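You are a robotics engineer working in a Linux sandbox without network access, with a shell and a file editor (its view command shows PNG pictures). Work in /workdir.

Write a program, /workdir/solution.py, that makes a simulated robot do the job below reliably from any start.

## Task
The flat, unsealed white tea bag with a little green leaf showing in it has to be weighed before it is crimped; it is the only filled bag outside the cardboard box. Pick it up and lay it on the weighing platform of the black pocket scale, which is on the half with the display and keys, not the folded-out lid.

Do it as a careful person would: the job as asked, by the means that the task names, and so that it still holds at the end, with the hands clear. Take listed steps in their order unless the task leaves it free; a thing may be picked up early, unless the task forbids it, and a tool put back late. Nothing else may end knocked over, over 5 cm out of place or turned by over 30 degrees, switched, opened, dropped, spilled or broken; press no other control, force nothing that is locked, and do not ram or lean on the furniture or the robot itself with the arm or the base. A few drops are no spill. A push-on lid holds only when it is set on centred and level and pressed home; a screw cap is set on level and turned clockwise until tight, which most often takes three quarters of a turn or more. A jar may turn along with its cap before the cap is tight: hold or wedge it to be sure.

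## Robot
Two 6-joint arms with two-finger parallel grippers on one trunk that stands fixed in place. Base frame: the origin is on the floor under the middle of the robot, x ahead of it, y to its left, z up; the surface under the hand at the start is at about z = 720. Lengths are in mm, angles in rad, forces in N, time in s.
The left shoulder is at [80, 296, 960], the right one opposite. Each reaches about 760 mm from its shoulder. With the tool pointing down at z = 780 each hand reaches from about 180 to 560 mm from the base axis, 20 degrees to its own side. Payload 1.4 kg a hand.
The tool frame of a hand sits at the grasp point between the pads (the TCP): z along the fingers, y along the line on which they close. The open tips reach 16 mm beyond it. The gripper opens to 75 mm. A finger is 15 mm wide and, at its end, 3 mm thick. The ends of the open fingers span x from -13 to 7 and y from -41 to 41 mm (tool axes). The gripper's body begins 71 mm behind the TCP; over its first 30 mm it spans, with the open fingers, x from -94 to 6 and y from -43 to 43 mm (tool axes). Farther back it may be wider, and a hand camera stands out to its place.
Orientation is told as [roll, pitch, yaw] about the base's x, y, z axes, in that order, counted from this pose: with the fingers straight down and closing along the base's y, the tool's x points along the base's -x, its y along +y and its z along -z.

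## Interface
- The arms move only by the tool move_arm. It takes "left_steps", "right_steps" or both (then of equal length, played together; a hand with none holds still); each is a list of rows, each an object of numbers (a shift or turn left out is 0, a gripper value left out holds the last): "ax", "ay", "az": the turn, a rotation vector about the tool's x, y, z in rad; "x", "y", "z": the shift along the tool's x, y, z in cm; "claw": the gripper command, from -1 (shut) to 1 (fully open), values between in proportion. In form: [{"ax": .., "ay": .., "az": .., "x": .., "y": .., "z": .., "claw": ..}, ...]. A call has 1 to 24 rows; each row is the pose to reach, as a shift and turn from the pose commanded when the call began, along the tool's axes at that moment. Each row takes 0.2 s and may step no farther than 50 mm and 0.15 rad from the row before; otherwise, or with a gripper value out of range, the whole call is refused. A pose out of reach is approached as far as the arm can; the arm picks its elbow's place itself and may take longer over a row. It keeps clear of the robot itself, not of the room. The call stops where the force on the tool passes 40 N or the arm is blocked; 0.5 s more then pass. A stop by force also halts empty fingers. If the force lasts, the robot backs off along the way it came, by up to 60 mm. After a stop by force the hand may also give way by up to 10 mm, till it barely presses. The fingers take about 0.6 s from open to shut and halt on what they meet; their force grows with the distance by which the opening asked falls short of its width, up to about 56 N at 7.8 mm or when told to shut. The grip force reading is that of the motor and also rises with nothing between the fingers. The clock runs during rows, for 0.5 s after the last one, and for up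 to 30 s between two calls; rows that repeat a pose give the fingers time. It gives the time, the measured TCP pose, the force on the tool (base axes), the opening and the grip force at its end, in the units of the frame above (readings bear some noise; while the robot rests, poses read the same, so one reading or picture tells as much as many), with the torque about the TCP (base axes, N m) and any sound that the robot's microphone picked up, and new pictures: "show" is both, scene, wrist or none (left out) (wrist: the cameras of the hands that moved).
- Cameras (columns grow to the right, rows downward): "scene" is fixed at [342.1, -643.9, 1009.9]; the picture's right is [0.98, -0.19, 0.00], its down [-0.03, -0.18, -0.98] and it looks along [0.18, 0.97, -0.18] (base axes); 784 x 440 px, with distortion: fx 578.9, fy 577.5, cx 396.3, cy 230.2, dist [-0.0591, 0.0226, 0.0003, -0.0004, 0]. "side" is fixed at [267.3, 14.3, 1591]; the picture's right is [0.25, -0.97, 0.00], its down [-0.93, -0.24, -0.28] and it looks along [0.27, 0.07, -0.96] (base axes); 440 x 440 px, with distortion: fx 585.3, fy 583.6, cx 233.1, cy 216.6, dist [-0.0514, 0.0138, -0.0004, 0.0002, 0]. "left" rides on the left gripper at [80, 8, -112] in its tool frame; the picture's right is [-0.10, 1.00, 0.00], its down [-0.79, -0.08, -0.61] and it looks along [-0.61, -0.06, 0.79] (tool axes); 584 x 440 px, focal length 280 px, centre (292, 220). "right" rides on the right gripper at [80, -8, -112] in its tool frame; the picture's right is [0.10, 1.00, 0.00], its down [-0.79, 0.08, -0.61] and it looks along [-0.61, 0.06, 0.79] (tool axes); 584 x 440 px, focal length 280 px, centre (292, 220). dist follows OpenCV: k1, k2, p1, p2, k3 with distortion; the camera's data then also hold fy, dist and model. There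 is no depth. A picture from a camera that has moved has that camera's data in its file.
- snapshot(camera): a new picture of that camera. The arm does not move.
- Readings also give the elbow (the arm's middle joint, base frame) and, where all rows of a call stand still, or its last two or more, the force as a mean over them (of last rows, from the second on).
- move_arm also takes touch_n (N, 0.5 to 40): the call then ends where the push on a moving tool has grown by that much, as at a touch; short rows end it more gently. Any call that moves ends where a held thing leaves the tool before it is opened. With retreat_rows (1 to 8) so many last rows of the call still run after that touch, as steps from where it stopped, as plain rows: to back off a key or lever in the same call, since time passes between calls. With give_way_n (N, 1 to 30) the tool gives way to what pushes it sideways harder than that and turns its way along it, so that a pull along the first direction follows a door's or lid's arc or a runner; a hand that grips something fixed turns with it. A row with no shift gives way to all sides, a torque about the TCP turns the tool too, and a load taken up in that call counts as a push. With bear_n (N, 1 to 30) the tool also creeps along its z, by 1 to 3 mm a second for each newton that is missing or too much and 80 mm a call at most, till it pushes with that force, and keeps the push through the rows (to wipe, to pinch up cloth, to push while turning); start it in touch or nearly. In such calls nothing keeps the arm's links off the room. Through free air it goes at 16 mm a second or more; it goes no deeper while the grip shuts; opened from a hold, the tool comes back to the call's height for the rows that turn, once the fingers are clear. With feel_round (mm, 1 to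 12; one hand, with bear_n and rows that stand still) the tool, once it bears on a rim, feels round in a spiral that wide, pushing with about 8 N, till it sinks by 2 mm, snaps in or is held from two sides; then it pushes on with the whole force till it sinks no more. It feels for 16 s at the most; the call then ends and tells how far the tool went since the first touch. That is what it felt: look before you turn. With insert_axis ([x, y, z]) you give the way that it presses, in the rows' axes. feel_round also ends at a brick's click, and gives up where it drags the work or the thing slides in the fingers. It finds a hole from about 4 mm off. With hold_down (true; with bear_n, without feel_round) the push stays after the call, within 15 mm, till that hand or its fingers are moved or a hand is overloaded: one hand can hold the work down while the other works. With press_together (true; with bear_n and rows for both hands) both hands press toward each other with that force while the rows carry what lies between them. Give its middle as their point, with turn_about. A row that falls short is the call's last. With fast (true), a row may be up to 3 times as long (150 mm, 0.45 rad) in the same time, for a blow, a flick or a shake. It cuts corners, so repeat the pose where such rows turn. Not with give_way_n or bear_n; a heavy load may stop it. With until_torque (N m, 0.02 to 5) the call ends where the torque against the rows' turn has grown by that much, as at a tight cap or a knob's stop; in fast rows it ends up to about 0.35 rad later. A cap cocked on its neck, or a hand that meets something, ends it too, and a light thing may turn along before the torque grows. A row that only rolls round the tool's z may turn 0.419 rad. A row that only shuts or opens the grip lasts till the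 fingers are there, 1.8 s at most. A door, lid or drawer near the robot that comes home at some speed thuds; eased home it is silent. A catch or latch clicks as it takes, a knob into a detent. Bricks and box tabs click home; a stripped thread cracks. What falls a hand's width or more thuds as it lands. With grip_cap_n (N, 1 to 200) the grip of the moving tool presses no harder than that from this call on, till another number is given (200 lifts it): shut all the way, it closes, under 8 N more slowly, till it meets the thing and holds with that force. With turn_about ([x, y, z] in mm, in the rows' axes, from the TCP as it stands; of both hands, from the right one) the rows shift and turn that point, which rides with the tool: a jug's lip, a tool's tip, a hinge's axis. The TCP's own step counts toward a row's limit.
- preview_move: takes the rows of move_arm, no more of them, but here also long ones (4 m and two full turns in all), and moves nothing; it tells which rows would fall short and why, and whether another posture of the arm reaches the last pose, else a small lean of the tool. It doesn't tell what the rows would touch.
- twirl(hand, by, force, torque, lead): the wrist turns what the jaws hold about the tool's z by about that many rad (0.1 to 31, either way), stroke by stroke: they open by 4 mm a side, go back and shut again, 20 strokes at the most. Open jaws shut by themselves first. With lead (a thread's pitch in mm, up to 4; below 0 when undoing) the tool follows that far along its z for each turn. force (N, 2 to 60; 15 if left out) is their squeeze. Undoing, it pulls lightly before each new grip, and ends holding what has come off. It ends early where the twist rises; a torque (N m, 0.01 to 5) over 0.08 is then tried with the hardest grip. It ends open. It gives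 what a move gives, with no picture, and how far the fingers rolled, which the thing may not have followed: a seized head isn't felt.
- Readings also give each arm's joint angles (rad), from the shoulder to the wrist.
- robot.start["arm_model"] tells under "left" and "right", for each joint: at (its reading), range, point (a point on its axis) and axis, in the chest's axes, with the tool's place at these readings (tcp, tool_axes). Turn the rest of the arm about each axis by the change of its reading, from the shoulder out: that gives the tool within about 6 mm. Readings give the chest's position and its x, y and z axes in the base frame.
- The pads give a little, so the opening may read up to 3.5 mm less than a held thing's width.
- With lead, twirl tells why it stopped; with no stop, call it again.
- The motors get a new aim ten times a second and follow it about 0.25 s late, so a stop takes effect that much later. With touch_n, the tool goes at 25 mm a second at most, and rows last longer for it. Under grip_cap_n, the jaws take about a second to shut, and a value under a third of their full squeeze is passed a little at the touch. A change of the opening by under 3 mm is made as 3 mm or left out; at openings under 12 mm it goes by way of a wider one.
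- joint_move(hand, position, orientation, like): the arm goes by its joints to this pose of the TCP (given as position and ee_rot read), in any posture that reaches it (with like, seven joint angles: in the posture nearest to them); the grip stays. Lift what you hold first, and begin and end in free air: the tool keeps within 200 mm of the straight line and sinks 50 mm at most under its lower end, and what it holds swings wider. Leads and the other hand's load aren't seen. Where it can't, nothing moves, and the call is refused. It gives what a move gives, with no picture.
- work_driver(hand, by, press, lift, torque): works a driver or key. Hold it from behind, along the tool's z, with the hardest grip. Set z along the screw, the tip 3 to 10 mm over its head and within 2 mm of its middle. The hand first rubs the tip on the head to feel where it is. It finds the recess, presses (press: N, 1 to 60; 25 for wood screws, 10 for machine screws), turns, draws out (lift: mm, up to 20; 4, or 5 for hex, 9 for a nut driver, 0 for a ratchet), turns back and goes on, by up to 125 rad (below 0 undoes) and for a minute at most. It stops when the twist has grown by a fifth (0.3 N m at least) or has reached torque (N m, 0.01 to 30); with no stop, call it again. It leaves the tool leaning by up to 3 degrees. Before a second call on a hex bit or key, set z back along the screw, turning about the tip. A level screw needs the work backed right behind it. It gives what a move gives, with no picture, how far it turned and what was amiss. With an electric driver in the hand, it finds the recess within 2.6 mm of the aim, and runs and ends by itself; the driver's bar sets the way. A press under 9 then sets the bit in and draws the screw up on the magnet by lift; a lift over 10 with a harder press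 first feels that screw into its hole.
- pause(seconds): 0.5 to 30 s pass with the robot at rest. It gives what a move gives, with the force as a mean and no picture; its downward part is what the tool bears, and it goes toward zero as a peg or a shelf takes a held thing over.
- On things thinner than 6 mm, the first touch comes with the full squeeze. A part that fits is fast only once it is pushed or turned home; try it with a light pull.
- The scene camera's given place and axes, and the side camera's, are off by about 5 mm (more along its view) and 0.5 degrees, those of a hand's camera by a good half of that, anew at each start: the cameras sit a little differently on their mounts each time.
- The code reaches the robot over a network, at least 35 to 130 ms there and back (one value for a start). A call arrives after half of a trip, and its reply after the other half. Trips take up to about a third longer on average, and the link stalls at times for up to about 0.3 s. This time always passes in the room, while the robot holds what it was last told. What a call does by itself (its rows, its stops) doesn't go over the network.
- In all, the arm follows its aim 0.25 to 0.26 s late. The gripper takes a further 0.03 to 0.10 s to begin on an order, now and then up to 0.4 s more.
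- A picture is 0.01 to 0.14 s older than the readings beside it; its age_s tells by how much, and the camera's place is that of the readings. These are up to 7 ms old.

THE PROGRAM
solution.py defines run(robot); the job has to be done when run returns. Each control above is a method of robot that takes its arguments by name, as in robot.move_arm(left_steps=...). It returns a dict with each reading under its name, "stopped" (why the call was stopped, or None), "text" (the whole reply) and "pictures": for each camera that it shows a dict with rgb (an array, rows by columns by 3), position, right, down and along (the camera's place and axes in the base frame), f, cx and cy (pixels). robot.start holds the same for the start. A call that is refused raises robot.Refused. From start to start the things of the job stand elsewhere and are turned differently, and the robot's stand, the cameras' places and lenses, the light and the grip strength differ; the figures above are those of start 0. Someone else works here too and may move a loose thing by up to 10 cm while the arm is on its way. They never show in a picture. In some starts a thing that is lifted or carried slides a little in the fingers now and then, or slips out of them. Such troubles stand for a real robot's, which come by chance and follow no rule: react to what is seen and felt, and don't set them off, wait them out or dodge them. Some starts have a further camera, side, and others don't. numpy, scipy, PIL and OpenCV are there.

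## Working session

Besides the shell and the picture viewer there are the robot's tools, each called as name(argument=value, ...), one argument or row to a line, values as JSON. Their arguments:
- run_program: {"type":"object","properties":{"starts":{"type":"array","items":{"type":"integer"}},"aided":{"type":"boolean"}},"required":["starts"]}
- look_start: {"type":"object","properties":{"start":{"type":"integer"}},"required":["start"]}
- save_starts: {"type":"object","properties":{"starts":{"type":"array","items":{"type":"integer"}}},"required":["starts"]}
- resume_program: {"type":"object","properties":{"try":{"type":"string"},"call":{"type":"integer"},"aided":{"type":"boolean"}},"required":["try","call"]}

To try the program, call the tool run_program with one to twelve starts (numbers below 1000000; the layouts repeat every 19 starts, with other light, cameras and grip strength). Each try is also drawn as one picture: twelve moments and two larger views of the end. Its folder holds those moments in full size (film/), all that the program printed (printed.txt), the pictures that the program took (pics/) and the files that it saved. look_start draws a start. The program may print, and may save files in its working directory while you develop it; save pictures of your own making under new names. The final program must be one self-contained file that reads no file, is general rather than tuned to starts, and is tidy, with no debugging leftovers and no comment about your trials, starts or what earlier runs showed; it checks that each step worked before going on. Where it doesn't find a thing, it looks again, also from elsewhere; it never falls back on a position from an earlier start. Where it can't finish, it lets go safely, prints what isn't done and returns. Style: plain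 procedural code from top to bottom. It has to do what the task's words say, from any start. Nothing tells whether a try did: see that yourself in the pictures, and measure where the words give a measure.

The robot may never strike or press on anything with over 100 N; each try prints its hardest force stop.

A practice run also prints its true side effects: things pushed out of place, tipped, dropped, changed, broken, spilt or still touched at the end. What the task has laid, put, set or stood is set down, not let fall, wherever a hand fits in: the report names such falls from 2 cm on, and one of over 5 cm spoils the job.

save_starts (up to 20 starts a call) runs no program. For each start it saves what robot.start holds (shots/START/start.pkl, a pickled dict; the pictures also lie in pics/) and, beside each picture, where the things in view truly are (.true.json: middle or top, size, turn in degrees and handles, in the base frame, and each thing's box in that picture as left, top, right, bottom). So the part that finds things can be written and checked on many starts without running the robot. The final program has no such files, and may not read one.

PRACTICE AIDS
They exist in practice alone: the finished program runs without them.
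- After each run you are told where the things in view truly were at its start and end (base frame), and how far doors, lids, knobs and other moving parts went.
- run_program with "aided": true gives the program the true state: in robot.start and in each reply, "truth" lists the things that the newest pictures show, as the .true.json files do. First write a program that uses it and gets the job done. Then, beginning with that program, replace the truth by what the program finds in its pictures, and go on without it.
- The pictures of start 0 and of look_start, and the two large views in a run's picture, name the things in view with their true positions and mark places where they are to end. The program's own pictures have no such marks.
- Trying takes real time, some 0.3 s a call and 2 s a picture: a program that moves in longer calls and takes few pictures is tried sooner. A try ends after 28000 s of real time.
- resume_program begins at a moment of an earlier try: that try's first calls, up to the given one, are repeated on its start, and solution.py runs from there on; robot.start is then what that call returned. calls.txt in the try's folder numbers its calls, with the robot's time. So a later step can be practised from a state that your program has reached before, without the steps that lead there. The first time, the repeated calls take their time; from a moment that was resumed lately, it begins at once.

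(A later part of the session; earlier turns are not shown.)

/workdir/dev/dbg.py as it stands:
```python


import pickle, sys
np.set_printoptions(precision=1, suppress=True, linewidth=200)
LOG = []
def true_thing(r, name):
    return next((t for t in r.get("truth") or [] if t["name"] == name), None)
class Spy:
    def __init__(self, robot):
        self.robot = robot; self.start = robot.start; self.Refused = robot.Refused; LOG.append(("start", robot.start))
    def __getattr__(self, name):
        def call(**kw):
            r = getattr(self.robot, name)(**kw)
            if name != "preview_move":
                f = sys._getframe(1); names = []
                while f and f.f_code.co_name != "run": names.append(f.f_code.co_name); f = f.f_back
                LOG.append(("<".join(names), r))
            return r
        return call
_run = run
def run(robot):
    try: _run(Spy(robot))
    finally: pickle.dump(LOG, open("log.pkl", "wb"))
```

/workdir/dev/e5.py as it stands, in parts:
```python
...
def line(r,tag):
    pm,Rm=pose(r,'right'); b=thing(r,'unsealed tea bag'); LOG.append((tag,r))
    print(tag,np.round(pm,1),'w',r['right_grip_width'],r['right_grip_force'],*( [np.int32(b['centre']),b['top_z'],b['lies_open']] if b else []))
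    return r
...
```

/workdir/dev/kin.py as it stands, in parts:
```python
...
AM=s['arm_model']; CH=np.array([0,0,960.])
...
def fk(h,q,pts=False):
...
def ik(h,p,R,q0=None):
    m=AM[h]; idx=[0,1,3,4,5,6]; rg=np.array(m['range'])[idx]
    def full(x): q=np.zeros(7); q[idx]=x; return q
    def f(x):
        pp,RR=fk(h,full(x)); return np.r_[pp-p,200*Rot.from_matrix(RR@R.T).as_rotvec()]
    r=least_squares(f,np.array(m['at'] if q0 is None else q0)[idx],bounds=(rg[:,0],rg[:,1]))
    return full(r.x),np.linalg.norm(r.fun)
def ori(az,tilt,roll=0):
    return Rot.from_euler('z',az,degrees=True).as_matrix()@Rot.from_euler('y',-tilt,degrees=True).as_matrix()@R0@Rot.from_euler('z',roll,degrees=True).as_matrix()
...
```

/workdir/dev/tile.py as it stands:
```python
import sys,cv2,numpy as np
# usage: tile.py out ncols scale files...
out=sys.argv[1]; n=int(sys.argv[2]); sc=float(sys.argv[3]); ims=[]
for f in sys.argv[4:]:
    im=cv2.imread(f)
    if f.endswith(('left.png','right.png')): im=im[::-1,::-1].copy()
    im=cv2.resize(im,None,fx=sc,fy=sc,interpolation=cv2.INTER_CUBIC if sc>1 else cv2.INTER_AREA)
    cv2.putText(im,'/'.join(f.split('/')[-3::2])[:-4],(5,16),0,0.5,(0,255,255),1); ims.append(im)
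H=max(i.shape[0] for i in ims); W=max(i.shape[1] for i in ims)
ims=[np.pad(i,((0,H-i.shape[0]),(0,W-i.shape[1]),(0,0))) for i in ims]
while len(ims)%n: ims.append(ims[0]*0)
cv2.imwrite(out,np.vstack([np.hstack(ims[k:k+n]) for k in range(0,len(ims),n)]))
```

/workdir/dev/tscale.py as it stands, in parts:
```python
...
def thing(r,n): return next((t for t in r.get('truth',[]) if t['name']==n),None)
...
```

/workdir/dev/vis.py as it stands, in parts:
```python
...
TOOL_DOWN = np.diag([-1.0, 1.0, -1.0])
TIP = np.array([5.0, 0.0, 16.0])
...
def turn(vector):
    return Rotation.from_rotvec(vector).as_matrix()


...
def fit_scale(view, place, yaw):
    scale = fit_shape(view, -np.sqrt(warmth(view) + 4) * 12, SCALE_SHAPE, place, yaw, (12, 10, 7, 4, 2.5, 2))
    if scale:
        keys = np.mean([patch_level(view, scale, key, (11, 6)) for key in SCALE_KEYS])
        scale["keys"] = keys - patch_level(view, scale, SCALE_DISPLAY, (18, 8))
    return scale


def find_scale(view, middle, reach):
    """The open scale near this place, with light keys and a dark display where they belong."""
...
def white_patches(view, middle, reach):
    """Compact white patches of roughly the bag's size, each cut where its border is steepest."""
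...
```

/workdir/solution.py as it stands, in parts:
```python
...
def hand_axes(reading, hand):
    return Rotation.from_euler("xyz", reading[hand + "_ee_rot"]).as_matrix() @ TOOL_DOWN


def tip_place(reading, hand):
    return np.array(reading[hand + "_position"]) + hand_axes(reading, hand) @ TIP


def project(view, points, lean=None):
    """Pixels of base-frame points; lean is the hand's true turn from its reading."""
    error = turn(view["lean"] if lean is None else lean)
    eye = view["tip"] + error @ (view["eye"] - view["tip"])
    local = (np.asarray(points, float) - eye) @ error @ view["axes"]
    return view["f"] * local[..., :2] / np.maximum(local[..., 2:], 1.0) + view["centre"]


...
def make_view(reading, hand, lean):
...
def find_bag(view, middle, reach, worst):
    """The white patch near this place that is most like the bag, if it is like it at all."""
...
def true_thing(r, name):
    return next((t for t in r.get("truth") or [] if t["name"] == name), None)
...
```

```bash
cd /workdir; cat > dev/d1.py <<'E'
import sys,pickle; sys.path.insert(0,'/workdir')
from solution import *
L=pickle.load(open('runs/007_start4/log.pkl','rb'))
for t,r in L[-4:]:
    print(t,r['clock'],tip_place(r,'right'),np.round(r['right_joint angles'],2).tolist(),r['right_wrist_force'],r['stopped'],[l for l in r['text'].split('\n') if not l.startswith(('left_','right_','chest','clock','right joints','left joints'))])
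print(open('runs/007_start9/printed.txt').read()[:900])
L=pickle.load(open('runs/007_start3/log.pkl','rb'))
lean=np.zeros(3); p=np.array([560,50,726.])
for t,r in L[2:6]:
    v=make_view(r,'right',lean); b=find_bag(v,p,260,5)
    print(t,tip_place(r,'right'),b['place'],np.degrees(b['yaw']),np.degrees(b['lean']),b['rough'],b['cost'],b['patch']['share'],b.get('fit'))
    p=b['place']
    if t!=L[2][0] or r is not L[2][1]: lean=hand_axes(r,'right').T@b['lean']
E
python dev/d1.py; python dev/tile.py dev/a.png 4 0.8 $(ls runs/007_start3/pics/*right.png | sed -n 2,5p) $(ls runs/007_start4/pics/*right.png | tail -4)
```

```text
nudge 62.8 [504.6 145.8 756.9] [0.78, 1.36, 0.0, 0.52, 0.68, 1.56, 0.0] [-8.4, -8.5, 0.6] None []
nudge 64.4 [508.2 149.9 742.7] [0.78, 1.38, 0.0, 0.53, 0.62, 1.56, 0.01] [5.9, 6.1, 2.3] None []
set_fingers 66.0 [507.4 149.1 742.8] [0.78, 1.38, 0.0, 0.55, 0.62, 1.56, 0.01] [-7.2, -7.1, 1.5] None []
nudge 68.1 [483.7 125.5 744.2] [0.78, 1.39, 0.0, 0.47, 0.83, 1.56, 0.01] [-9.3, -7.8, -2.1] stopped in row 6 (right hand): the force on the tool passed its limit at 40 N (the readings are from after the stop); the commanded pose is now the measured one ['stops so far: 1, the hardest at 40 N', 'stopped in row 6 (right hand): the force on the tool passed its limit at 40 N (the readings are from after the stop); the commanded pose is now the measured one']
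{'stopped': None, 'text': "right hand would fall short: row 2, 3, 4 (row 2: the arm can't take that pose from this posture; short by 51.0 mm and 0.0 rad; no clear posture reaches the last pose from here)", 'right hand would fall short': "row 2, 3, 4 (row 2: the arm can't take that pose from this posture; short by 51.0 mm and 0.0 rad; no clear posture reaches the last pose from here)", 'truth': [{'name': 'unsealed tea bag', 'centre': [499.0, 113.0, 725.0], 'corners': [[531.0, 84.0, 725.0], [521.0, 153.0, 726.0], [467.0, 146.0, 726.0], [477.0, 76.0, 725.0]], 'top_z': 728.0, 'own_corners': [[521.0, 153.0, 726.0], [467.0, 146.0, 726.0], [477.0, 76.0, 725.0], [531.0, 84.0, 725.0]], 'lies_open': 1.0}, {'name': 'scale platform', 'top': [596.0, -82.0, 740.0], 'size': [52.0, 58.0], 'yaw': 0.0}, {'name': 'crimping iron jaw', 'centre': [501.0, -43.0, 735.0], 'handles': [[500.0, -59.0, 735.0]], 'mov
nudge<go_to [447.9 -21.9 882.5] [507.4 166.7 710.6] 99.68686276157572 [ 1.2 -2.3  0. ] 0.20062633477599803 -15.9366309639831 0.834556534068007 1.0
nudge<go_to [474.2 128.5 812. ] [510.8 166.4 715.4] 99.58670255163372 [ 0.7 -1.2  0. ] 0.17065642715101953 -17.986992827934348 1.0548819068761308 1.0
nudge<go_to [501.4 159.7 753.4] [494.3 147.4 687. ] 99.55736698952992 [ 4.  -4.2 -0. ] 0.1349714541194732 -11.834194977155848 0.5360765151451872 1.0
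nudge<go_to [502.5 158.9 721.3] [563.3 280.8 685.9] 95.0637992708443 [ 2.1 -1.4 -0. ] 0.3213278633398834 -13.125187974119036 0.4034461053494713 None
```

View /workdir/dev/a.png

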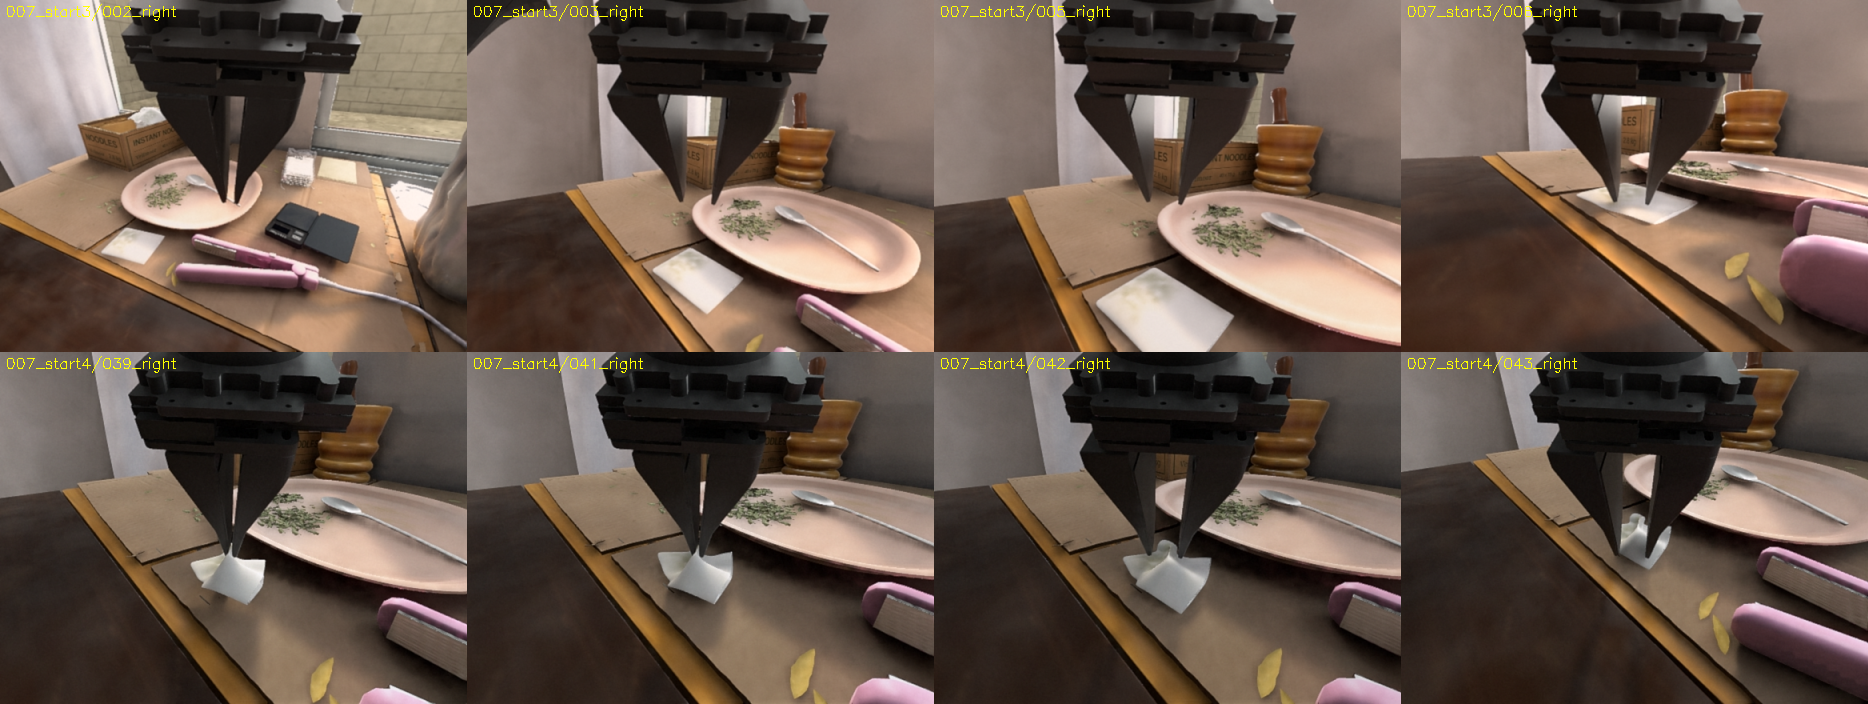

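```bash
cd /workdir; python - <<'E'
import sys,pickle; sys.path.insert(0,'/workdir')
from solution import *
for s in (3,1):
  L=pickle.load(open(f'runs/007_start{s}/log.pkl','rb'))
  for t,r in L[2:8]:
    p=r['pictures']['right']
    print(t,r['clock'],tip_place(r,'right'),np.round(r['right_joint angles'],2).tolist(),p.get('age_s'),np.array(p['position']),[l for l in r['text'].split('\n') if not l.startswith(('left_','right_','chest','clock','right joints','left joints'))])
print(robot if 0 else L[0][1]['arm_model']['right']['range'])
E
head -12 runs/007_start3/calls.txt | cut -c1-200; ls runs/007_start3/pics | head -20
```

```text
nudge<go_to 4.4 [447.9 -21.9 882.5] [0.63, 0.65, 0.0, 1.28, 0.85, 1.67, 0.28] 0.051 [340.8 -67.7 973.8] []
nudge<go_to 6.8 [474.2 128.5 812. ] [0.8, 1.0, 0.0, 1.02, 0.51, 1.58, -0.0] 0.05 [386.7  26.8 873.7] []
nudge<go_to 8.3 [501.4 159.7 753.4] [0.8, 1.45, 0.0, 0.35, 0.74, 1.57, -0.0] 0.022 [415.4  57.8 817.3] []
nudge<go_to 10.8 [502.5 158.9 721.3] [0.8, 1.32, 0.0, 0.79, 0.36, 1.57, -0.0] 0.044 [413.3  54.2 775. ] []
nudge<press 13.7 [504.6 161.  719.5] [0.8, 1.34, 0.0, 0.76, 0.37, 1.57, -0.0] 0.041 [415.1  56.  772.4] []
set_fingers 19.9 [505.4 161.2 719.5] [0.8, 1.34, 0.0, 0.76, 0.37, 1.56, -0.0] 0.051 [416.2  56.  772.5] []
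nudge<go_to 4.2 [447.  -22.6 882.2] [0.63, 0.65, 0.0, 1.29, 0.84, 1.67, 0.28] 0.045 [339.2 -69.3 973.8] []
nudge<go_to 6.5 [470.6 132.3 817. ] [0.81, 1.0, 0.0, 1.0, 0.53, 1.57, -0.0] 0.024 [382.6  29.3 879. ] []
nudge<go_to 8.0 [497.9 167.5 771.4] [0.81, 1.36, 0.0, 0.48, 0.68, 1.54, -0.0] 0.035 [412.3  61.4 831.1] []
nudge<go_to 9.9 [499.  166.9 734.9] [0.81, 1.45, 0.0, 0.43, 0.65, 1.54, 0.0] 0.019 [413.7  61.4 796.3] []
nudge<press 12.7 [496.7 165.8 728.4] [0.81, 1.5, 0.0, 0.35, 0.7, 1.53, 0.0] 0.038 [412.7  60.7 791.8] []
set_fingers 18.9 [499.  164.5 728.1] [0.8, 1.49, 0.0, 0.37, 0.68, 1.54, 0.0] 0.051 [414.   60.1 791.2] []
[[-2.58309, 3.01942], [-1.53589, 2.05949], [0.0, 0.0], [0.03491, 3.05433], [-1.53589, 1.53589], [0.03491, 3.10669], [-2.05949, 2.05949]]
1 2.2 s move_arm
2 4.4 s move_arm
3 6.8 s move_arm
4 8.3 s move_arm
5 10.8 s move_arm
6 13.7 s move_arm
7 19.9 s move_arm
8 22.5 s move_arm
9 24.2 s move_arm
10 25.4 s move_arm
11 27.1 s move_arm
12 28.9 s move_arm
000_left.json
000_left.png
000_right.json
000_right.png
000_scene.json
000_scene.png
000_side.json
000_side.png
002_right.json
002_right.png
003_right.json
003_right.png
005_right.json
005_right.png
006_right.json
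006_right.png
007_right.json
007_right.png
009_right.json
009_right.png
```

```bash
cd /workdir; python - <<'E'
import sys,pickle; sys.path.insert(0,'/workdir')
from solution import *
ims=[]
for s,ks in ((3,(3,4,5)),(1,(3,4,5))):
  L=pickle.load(open(f'runs/007_start{s}/log.pkl','rb'))
  for k in ks:
    t,r=L[k]; v=make_view(r,'right',np.zeros(3)); im=np.uint8(v['rgb']).copy()
    b=true_thing(r,'unsealed tea bag'); a=np.linspace(0,6.3,80)
    for P in (b['own_corners'],np.c_[665+131*np.cos(a),160+131*np.sin(a),744+0*a]):
        cv2.polylines(im,[np.int32(project(v,np.array(P)))],True,(0,255,0))
    ims.append(im[::-1,::-1,::-1])
cv2.imwrite('dev/a.png',np.vstack([np.hstack(ims[:3]),np.hstack(ims[3:])])[::1,::1])
E
```

```text
(no output)
```

View /workdir/dev/a.png

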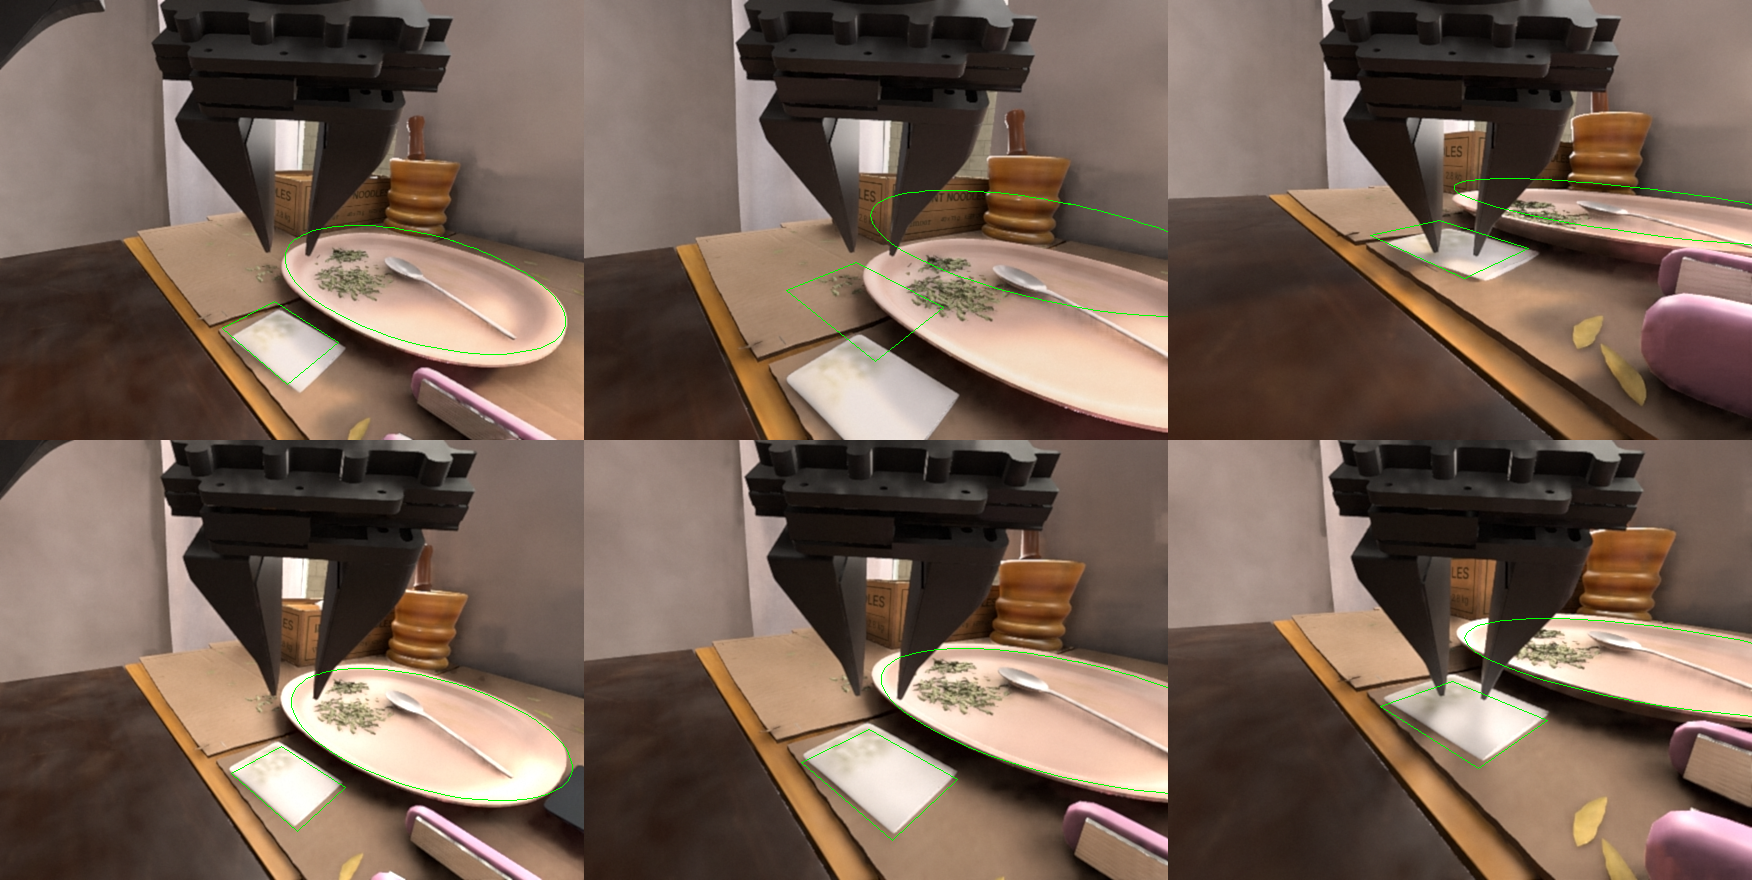

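```bash
cd /workdir; cat > dev/fric.py <<'E'
import sys; sys.path.insert(0,'/workdir/dev')
from kin import *
np.set_printoptions(precision=2,suppress=True,linewidth=200)
idx=[0,1,3,4,5,6]
def jac(q):
    p,R=fk('right',q); J=[]
    for i in idx:
        d=q.copy(); d[i]+=1e-5; p2,R2=fk('right',d)
        J.append(np.r_[(p2-p)/1e-5/1000,Rot.from_matrix(R2@R.T).as_rotvec()/1e-5])
    return np.array(J).T
for f in ['005_start%d'%k for k in range(10)]:
    L=pickle.load(open(f'/workdir/runs/{f}/log.pkl','rb')); T=[];S=[]
    for (_,a),(t,r) in zip(L[1:],L[2:]):
        q=np.array(r['right_joint angles']); dq=(q-np.array(a['right_joint angles']))[idx]
        T.append(jac(q).T@np.r_[r['right_wrist_force'],r['right_ft_torque']]); S.append(np.sign(dq)*(abs(dq)>.03))
    T=np.array(T);S=np.array(S)
    print(f,np.array([np.linalg.lstsq(np.c_[S[S[:,j]!=0,j],np.ones((S[:,j]!=0).sum())],T[S[:,j]!=0,j],rcond=None)[0] for j in range(4)]).T.ravel())
print(np.array(AM['right']['point']),np.array(AM['right']['tcp']),AM['right']['at'])
for daz in (0,-15,-25,-35):
  for z in (725,780,830):
    out=[]
    for r in (560,600,640,660,680,700,720):
        az=30; tip=np.array([60+r*np.cos(.5236),-300+r*np.sin(.5236),z])
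        for tilt in range(10,80):
            R=ori(az+daz,tilt); q,e=ik('right',tip-R@[5,0,16],R)
            if e<.5 and q[3]>0.8: break
        out.append(tilt)
    print(daz,z,out)
E
python dev/fric.py
```

```text
005_start0 [-0.23  0.21 -1.09  0.32  0.27  0.02  0.12  0.29]
005_start1 [-0.37  0.1  -1.11  0.01  0.28  0.38  0.47  1.02]
005_start2 [-0.41  0.47 -1.29 -0.21  0.08 -0.06  0.11  0.21]
005_start3 [-0.25  0.58 -1.86  0.64  0.08  0.08 -0.03  0.73]
005_start4 [-0.35  0.07 -0.7  -0.46  0.14  0.64  1.43  0.46]
005_start5 [-0.12  0.6  -1.84  0.95 -0.12  0.31  0.42  1.26]
005_start6 [-0.16  0.28 -1.13 -0.25 -0.02  0.11  0.31  0.25]
005_start7 [-0.3   0.47 -1.68  0.52  0.21 -0.14 -0.08  0.93]
005_start8 [ 0.05  0.34 -1.63 -0.28 -0.03  0.29  0.16  0.28]
005_start9 [-0.11  0.25 -1.37 -0.65 -0.18 -0.01  0.07 -0.26]
[[  60.  -300.   -40.9]
 [  76.  -288.     0. ]
 [  76.  -288.     0. ]
 [ 172.5 -216.1  235. ]
 [ 369.6  -69.3  178.1]
 [ 401.5  -45.6  104.2]
 [ 369.8  -68.9   68.8]] [325.7 -68.1 -62.2] [0.64036, 0.47333, 0.0, 1.56521, 1.09921, 1.56451, 0.63739]
0 725 [21, 30, 40, 45, 51, 57, 65]
0 780 [22, 31, 40, 45, 50, 56, 63]
0 830 [25, 33, 42, 47, 52, 57, 63]
-15 725 [21, 31, 41, 46, 52, 59, 69]
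-15 780 [23, 32, 41, 46, 52, 58, 65]
-15 830 [25, 34, 43, 48, 53, 59, 65]
-25 725 [22, 32, 43, 49, 56, 64, 79]
-25 780 [23, 33, 44, 49, 55, 62, 71]
-25 830 [26, 35, 45, 51, 56, 63, 70]
-35 725 [23, 35, 47, 54, 63, 79, 79]
-35 780 [25, 36, 47, 54, 61, 70, 79]
-35 830 [28, 38, 49, 55, 62, 70, 79]
```

```bash
cd /workdir; ls runs/007_start1/film | head -20; python - <<'E'
import cv2,glob
f=sorted(glob.glob('/workdir/runs/006_start1/film/*'))
print(f[:3]); ims=[cv2.imread(x) for x in f]
print([i.shape for i in ims][:3])
cv2.imwrite('/workdir/dev/a.png',cv2.resize(ims[6],None,fx=1.6,fy=1.6,interpolation=cv2.INTER_CUBIC))
E
```

```text
00_0s.png
01_7s.png
02_13s.png
03_25s.png
04_30s.png
05_41s.png
06_47s.png
07_53s.png
08_58s.png
09_69s.png
10_77s.png
11_79s.png
['/workdir/runs/006_start1/film/00_0s.png', '/workdir/runs/006_start1/film/01_0s.png', '/workdir/runs/006_start1/film/02_6s.png']
[(400, 640, 3), (400, 640, 3), (400, 640, 3)]
```

View /workdir/dev/a.png

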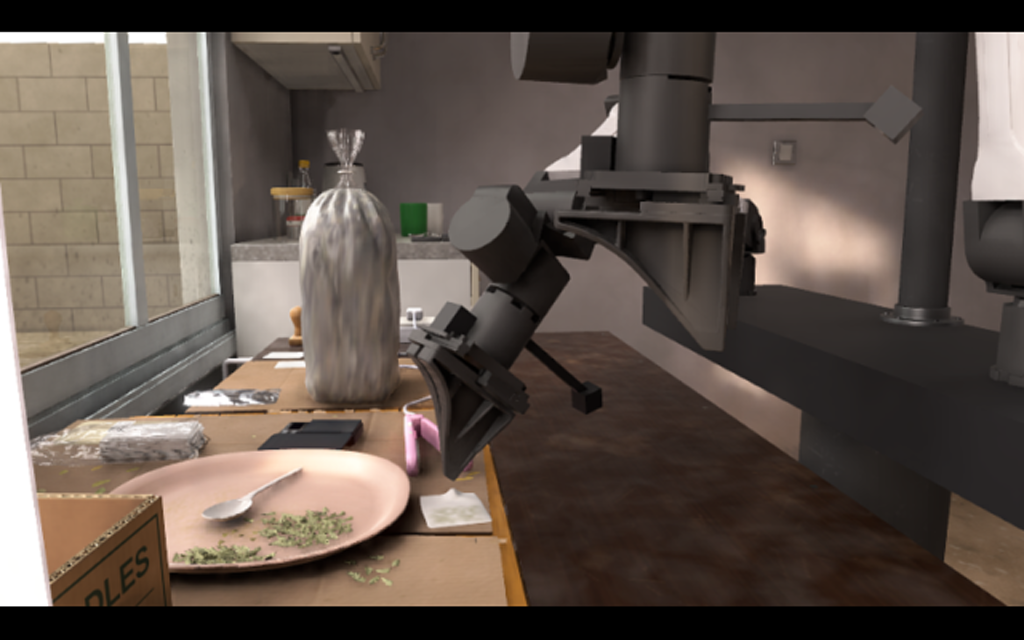

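```bash
cd /workdir; cat > dev/act.py <<'E'


def heading(angle):
    return np.array([np.cos(angle), np.sin(angle), 0.0])


def bearing(place):
    """Azimuth of a place, seen from the right arm's base."""
    return np.arctan2(place[1] - SHOULDER[1], place[0] - SHOULDER[0])


def stance(azimuth, tilt):
    """Tool axes with the fingers leaning out towards this azimuth and closing on a level line."""
    return turn([0, 0, azimuth]) @ turn([0, -tilt, 0]) @ TOOL_DOWN


def working_stance(arm, place, azimuth):
    """Leans just enough to reach the place with a bent elbow, with both fingertips truly level."""
    radius = np.linalg.norm((place - SHOULDER)[:2])
    tilt = 39 + 0.25 * (radius - 640) + 0.005 * np.degrees(azimuth - bearing(place)) ** 2
    axes = stance(azimuth, np.radians(np.clip(tilt, 34, 54)))
    return turn(-heading(azimuth) * (heading(azimuth) @ axes @ arm["lean"])) @ axes


def squared_azimuth(place, yaw):
    """The azimuth within easy reach that is most nearly square with this direction."""
    easy = bearing(place) - 0.15
    return easy + np.clip((yaw - easy + np.pi / 4) % (np.pi / 2) - np.pi / 4, -0.28, 0.28)


def rows_for(reading, hand, shift, spin, step):
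    """Rows that shift the fingertips and turn the hand about them; both are given in base axes."""
    axes = hand_axes(reading, hand)
    count = int(np.clip(np.ceil(max(np.linalg.norm(shift) / step, np.linalg.norm(spin) / 0.08)), 1, 22))
    rows = []
    for share in np.minimum(np.arange(1, count + 3) / count, 1):
        rotation = axes.T @ spin * share
        offset = axes.T @ shift * share + TIP - turn(rotation) @ TIP
        rows.append(dict(zip(("x", "y", "z", "ax", "ay", "az"), map(float, np.r_[offset / 10, rotation]))))
    return rows


def spin_to(reading, hand, axes):
    return Rotation.from_matrix(axes @ hand_axes(reading, hand).T).as_rotvec()


def tip(arm):
    return tip_place(arm["reading"], "right")


def nudge(robot, arm, shift, spin=np.zeros(3), step=8):
    arm["reading"] = robot.move_arm(right_steps=rows_for(arm["reading"], "right", shift, spin, step))


def go_to(robot, arm, place, axes, step=15, slack=5):
    """Moves the fingertips to a place, and adds to the aim what the joints' friction holds back."""
    for _ in range(4):
        nudge(robot, arm, place - tip(arm), spin_to(arm["reading"], "right", axes), step)
        if np.linalg.norm(place - tip(arm)) < slack:
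            break
    return np.linalg.norm(place - tip(arm)) < slack + 10


def set_fingers(robot, arm, opening):
    arm["reading"] = robot.move_arm(right_steps=[{"claw": opening / 37.5 - 1}] * 2)


def press(robot, arm, force):
    """Bends the soft arm's aim so that the tips bear straight down without skidding; below 0 it lets up."""
    out = heading(bearing(tip(arm)))
    nudge(robot, arm, -force * (8 * UP + 6 * out), force * 0.025 * np.cross(UP, out), step=5)


def rise(robot, arm, height):
    """Lifts the hand from the shoulder alone, so that the tips don't drag while that joint sticks."""
    goal = tip(arm)[2] + height
    for _ in range(5):
        missing = goal - tip(arm)[2]
        if missing < 3:
            break
        radius = tip(arm) - SHOULDER
        spin = np.cross(radius, UP) * (missing + 4) / np.sum(radius[:2] ** 2)
        nudge(robot, arm, np.cross(spin, radius), spin)


def touch_down(robot, arm, spot, axes, force):
    """Lowers the tips onto what lies at the spot and presses on it; gives the force to let up afterwards."""
    go_to(robot, arm, spot + 28 * UP, axes)
    lag = 0.0
    for _ in range(6):
        shift = spot + 7 * UP - tip(arm)
        if shift[2] > -3 or lag > 14:
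            break
        shift[2] = max(shift[2], -12)
        before = tip(arm)[2]
        nudge(robot, arm, shift, spin_to(arm["reading"], "right", axes), step=6)
        lag += tip(arm)[2] - before - shift[2]
    borne = max(lag, 0) / 8
    for _ in range(4):
        if borne > force - 0.5:
            break
        before, more = tip(arm)[2], force - borne + 0.5
        press(robot, arm, more)
        borne += more - (before - tip(arm)[2]) / 8
    return borne


def look(robot, arm):
    reading = dict(arm["reading"], pictures=robot.snapshot(camera="right")["pictures"])
    return make_view(reading, "right", arm["lean"])


def note_lean(arm, thing):
    arm["lean"] = hand_axes(arm["reading"], "right").T @ thing["lean"]


def without_bag(view, middle):
    """The view with the bag near this place masked out."""
    clear = np.uint8(view["clear"])
    for patch in white_patches(view, middle, 45)[:1]:
        cv2.fillConvexPoly(clear, cv2.convexHull(patch["border"]), 0)
    return dict(view, clear=cv2.erode(clear, np.ones((5, 5))) > 0)


def run(robot):
    arm = {"reading": robot.start, "lean": np.zeros(3)}
    rows = rows_for(robot.start, "left", LEFT_PARK - tip_place(robot.start, "left"), spin_to(robot.start, "left", stance(-0.4, 0.1)), 25)
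    robot.move_arm(left_steps=rows)
    set_fingers(robot, arm, PINCH)
    go_to(robot, arm, np.array([450, -20, 880.]), stance(0.35, 0.38), 25, 15)
    view = look(robot, arm)
    bag = find_bag(view, np.array([560, 50, 726.]), 260, -8)
    scale = find_scale(view, np.array([600, 0, 740.]), 260)
    az = bearing(scale["place"]) - 0.15
    go_to(robot, arm, scale["place"] - 50 * heading(az) + 100 * UP, working_stance(arm, scale["place"], az), 20, 10)
    scale = find_scale(look(robot, arm), scale["place"], 150)
    az = squared_azimuth(bag["place"], bag["yaw"])
    for back, up in ((50, 100), (10, 45)):
        go_to(robot, arm, bag["place"] - back * heading(az) + up * UP, working_stance(arm, bag["place"], az), 20, 10)
        bag = find_bag(look(robot, arm), bag["place"], 120, -5)
        note_lean(arm, bag)
    say(arm, "bag %s %s" % (bag["place"], np.degrees(bag["lean"][:2])), robot)
    borne = touch_down(robot, arm, bag["place"], working_stance(arm, bag["place"], az), 4)
    say(arm, "press %.1f" % borne, robot)
    table = tip(arm)[2]
    set_fingers(robot, arm, 0)
    say(arm, "shut %.1f" % arm["reading"]["right_grip_width"], robot)
    press(robot, arm, -borne)
    rise(robot, arm, 15)
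    go_to(robot, arm, np.r_[bag["place"][:2], table + 50], working_stance(arm, bag["place"], az))
    say(arm, "lift", robot)
    az = squared_azimuth(scale["place"], scale["yaw"] - bag["yaw"] + az)
    go_to(robot, arm, scale["place"] + 48 * UP, working_stance(arm, scale["place"], az))
    view = without_bag(look(robot, arm), tip(arm))
    new = fit_scale(dict(view, lean=scale["lean"]), scale["place"], scale["yaw"])
    say(arm, "hover %s %s f%.2f s%.2f" % (new["place"], new["place"] - scale["place"], new["fit"], new["seen"]), robot)
    scale = new
    note_lean(arm, scale)
    borne = touch_down(robot, arm, scale["place"], working_stance(arm, scale["place"], az), 3)
    say(arm, "down %.1f" % borne, robot)
    set_fingers(robot, arm, PINCH + 2)
    say(arm, "open", robot)
    press(robot, arm, -borne)
    rise(robot, arm, 15)
    go_to(robot, arm, scale["place"] + 70 * UP - 10 * heading(az), working_stance(arm, scale["place"], az))
    say(arm, "end", robot)
    print(np.array(true_thing(robot.start, "scale platform")["top"]))


def say(arm, tag, robot):
    r = robot.snapshot(camera="right"); b = true_thing(r, "unsealed tea bag")
    print(f"{tag} {np.int32(np.round(tip(arm)))} " + (f"{np.int32(b['centre'])}{b['lies_open']}" if b else ""), end="; ")


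PINCH = 18
UP = np.array([0.0, 0.0, 1.0])
SHOULDER = np.array([60.0, -300.0, 960.0])
LEFT_PARK = np.array([330.0, 340.0, 905.0])
E
python - <<'E'
s=open('/workdir/dev/dbg.py').read()
s=s.replace('''LOG.append(("<".join(names), r))''','''r = r if name != "snapshot" else dict(self.last, pictures=r["pictures"], truth=r.get("truth"))
                self.last = r
                LOG.append(("<".join(names), dict(r, call=name, kw=kw)))''')
open('/workdir/dev/dbg.py','w').write(s)
E
cat dev/vis.py dev/act.py dev/dbg.py > solution.py; python -c "import solution"
```

```text
(no output)
```

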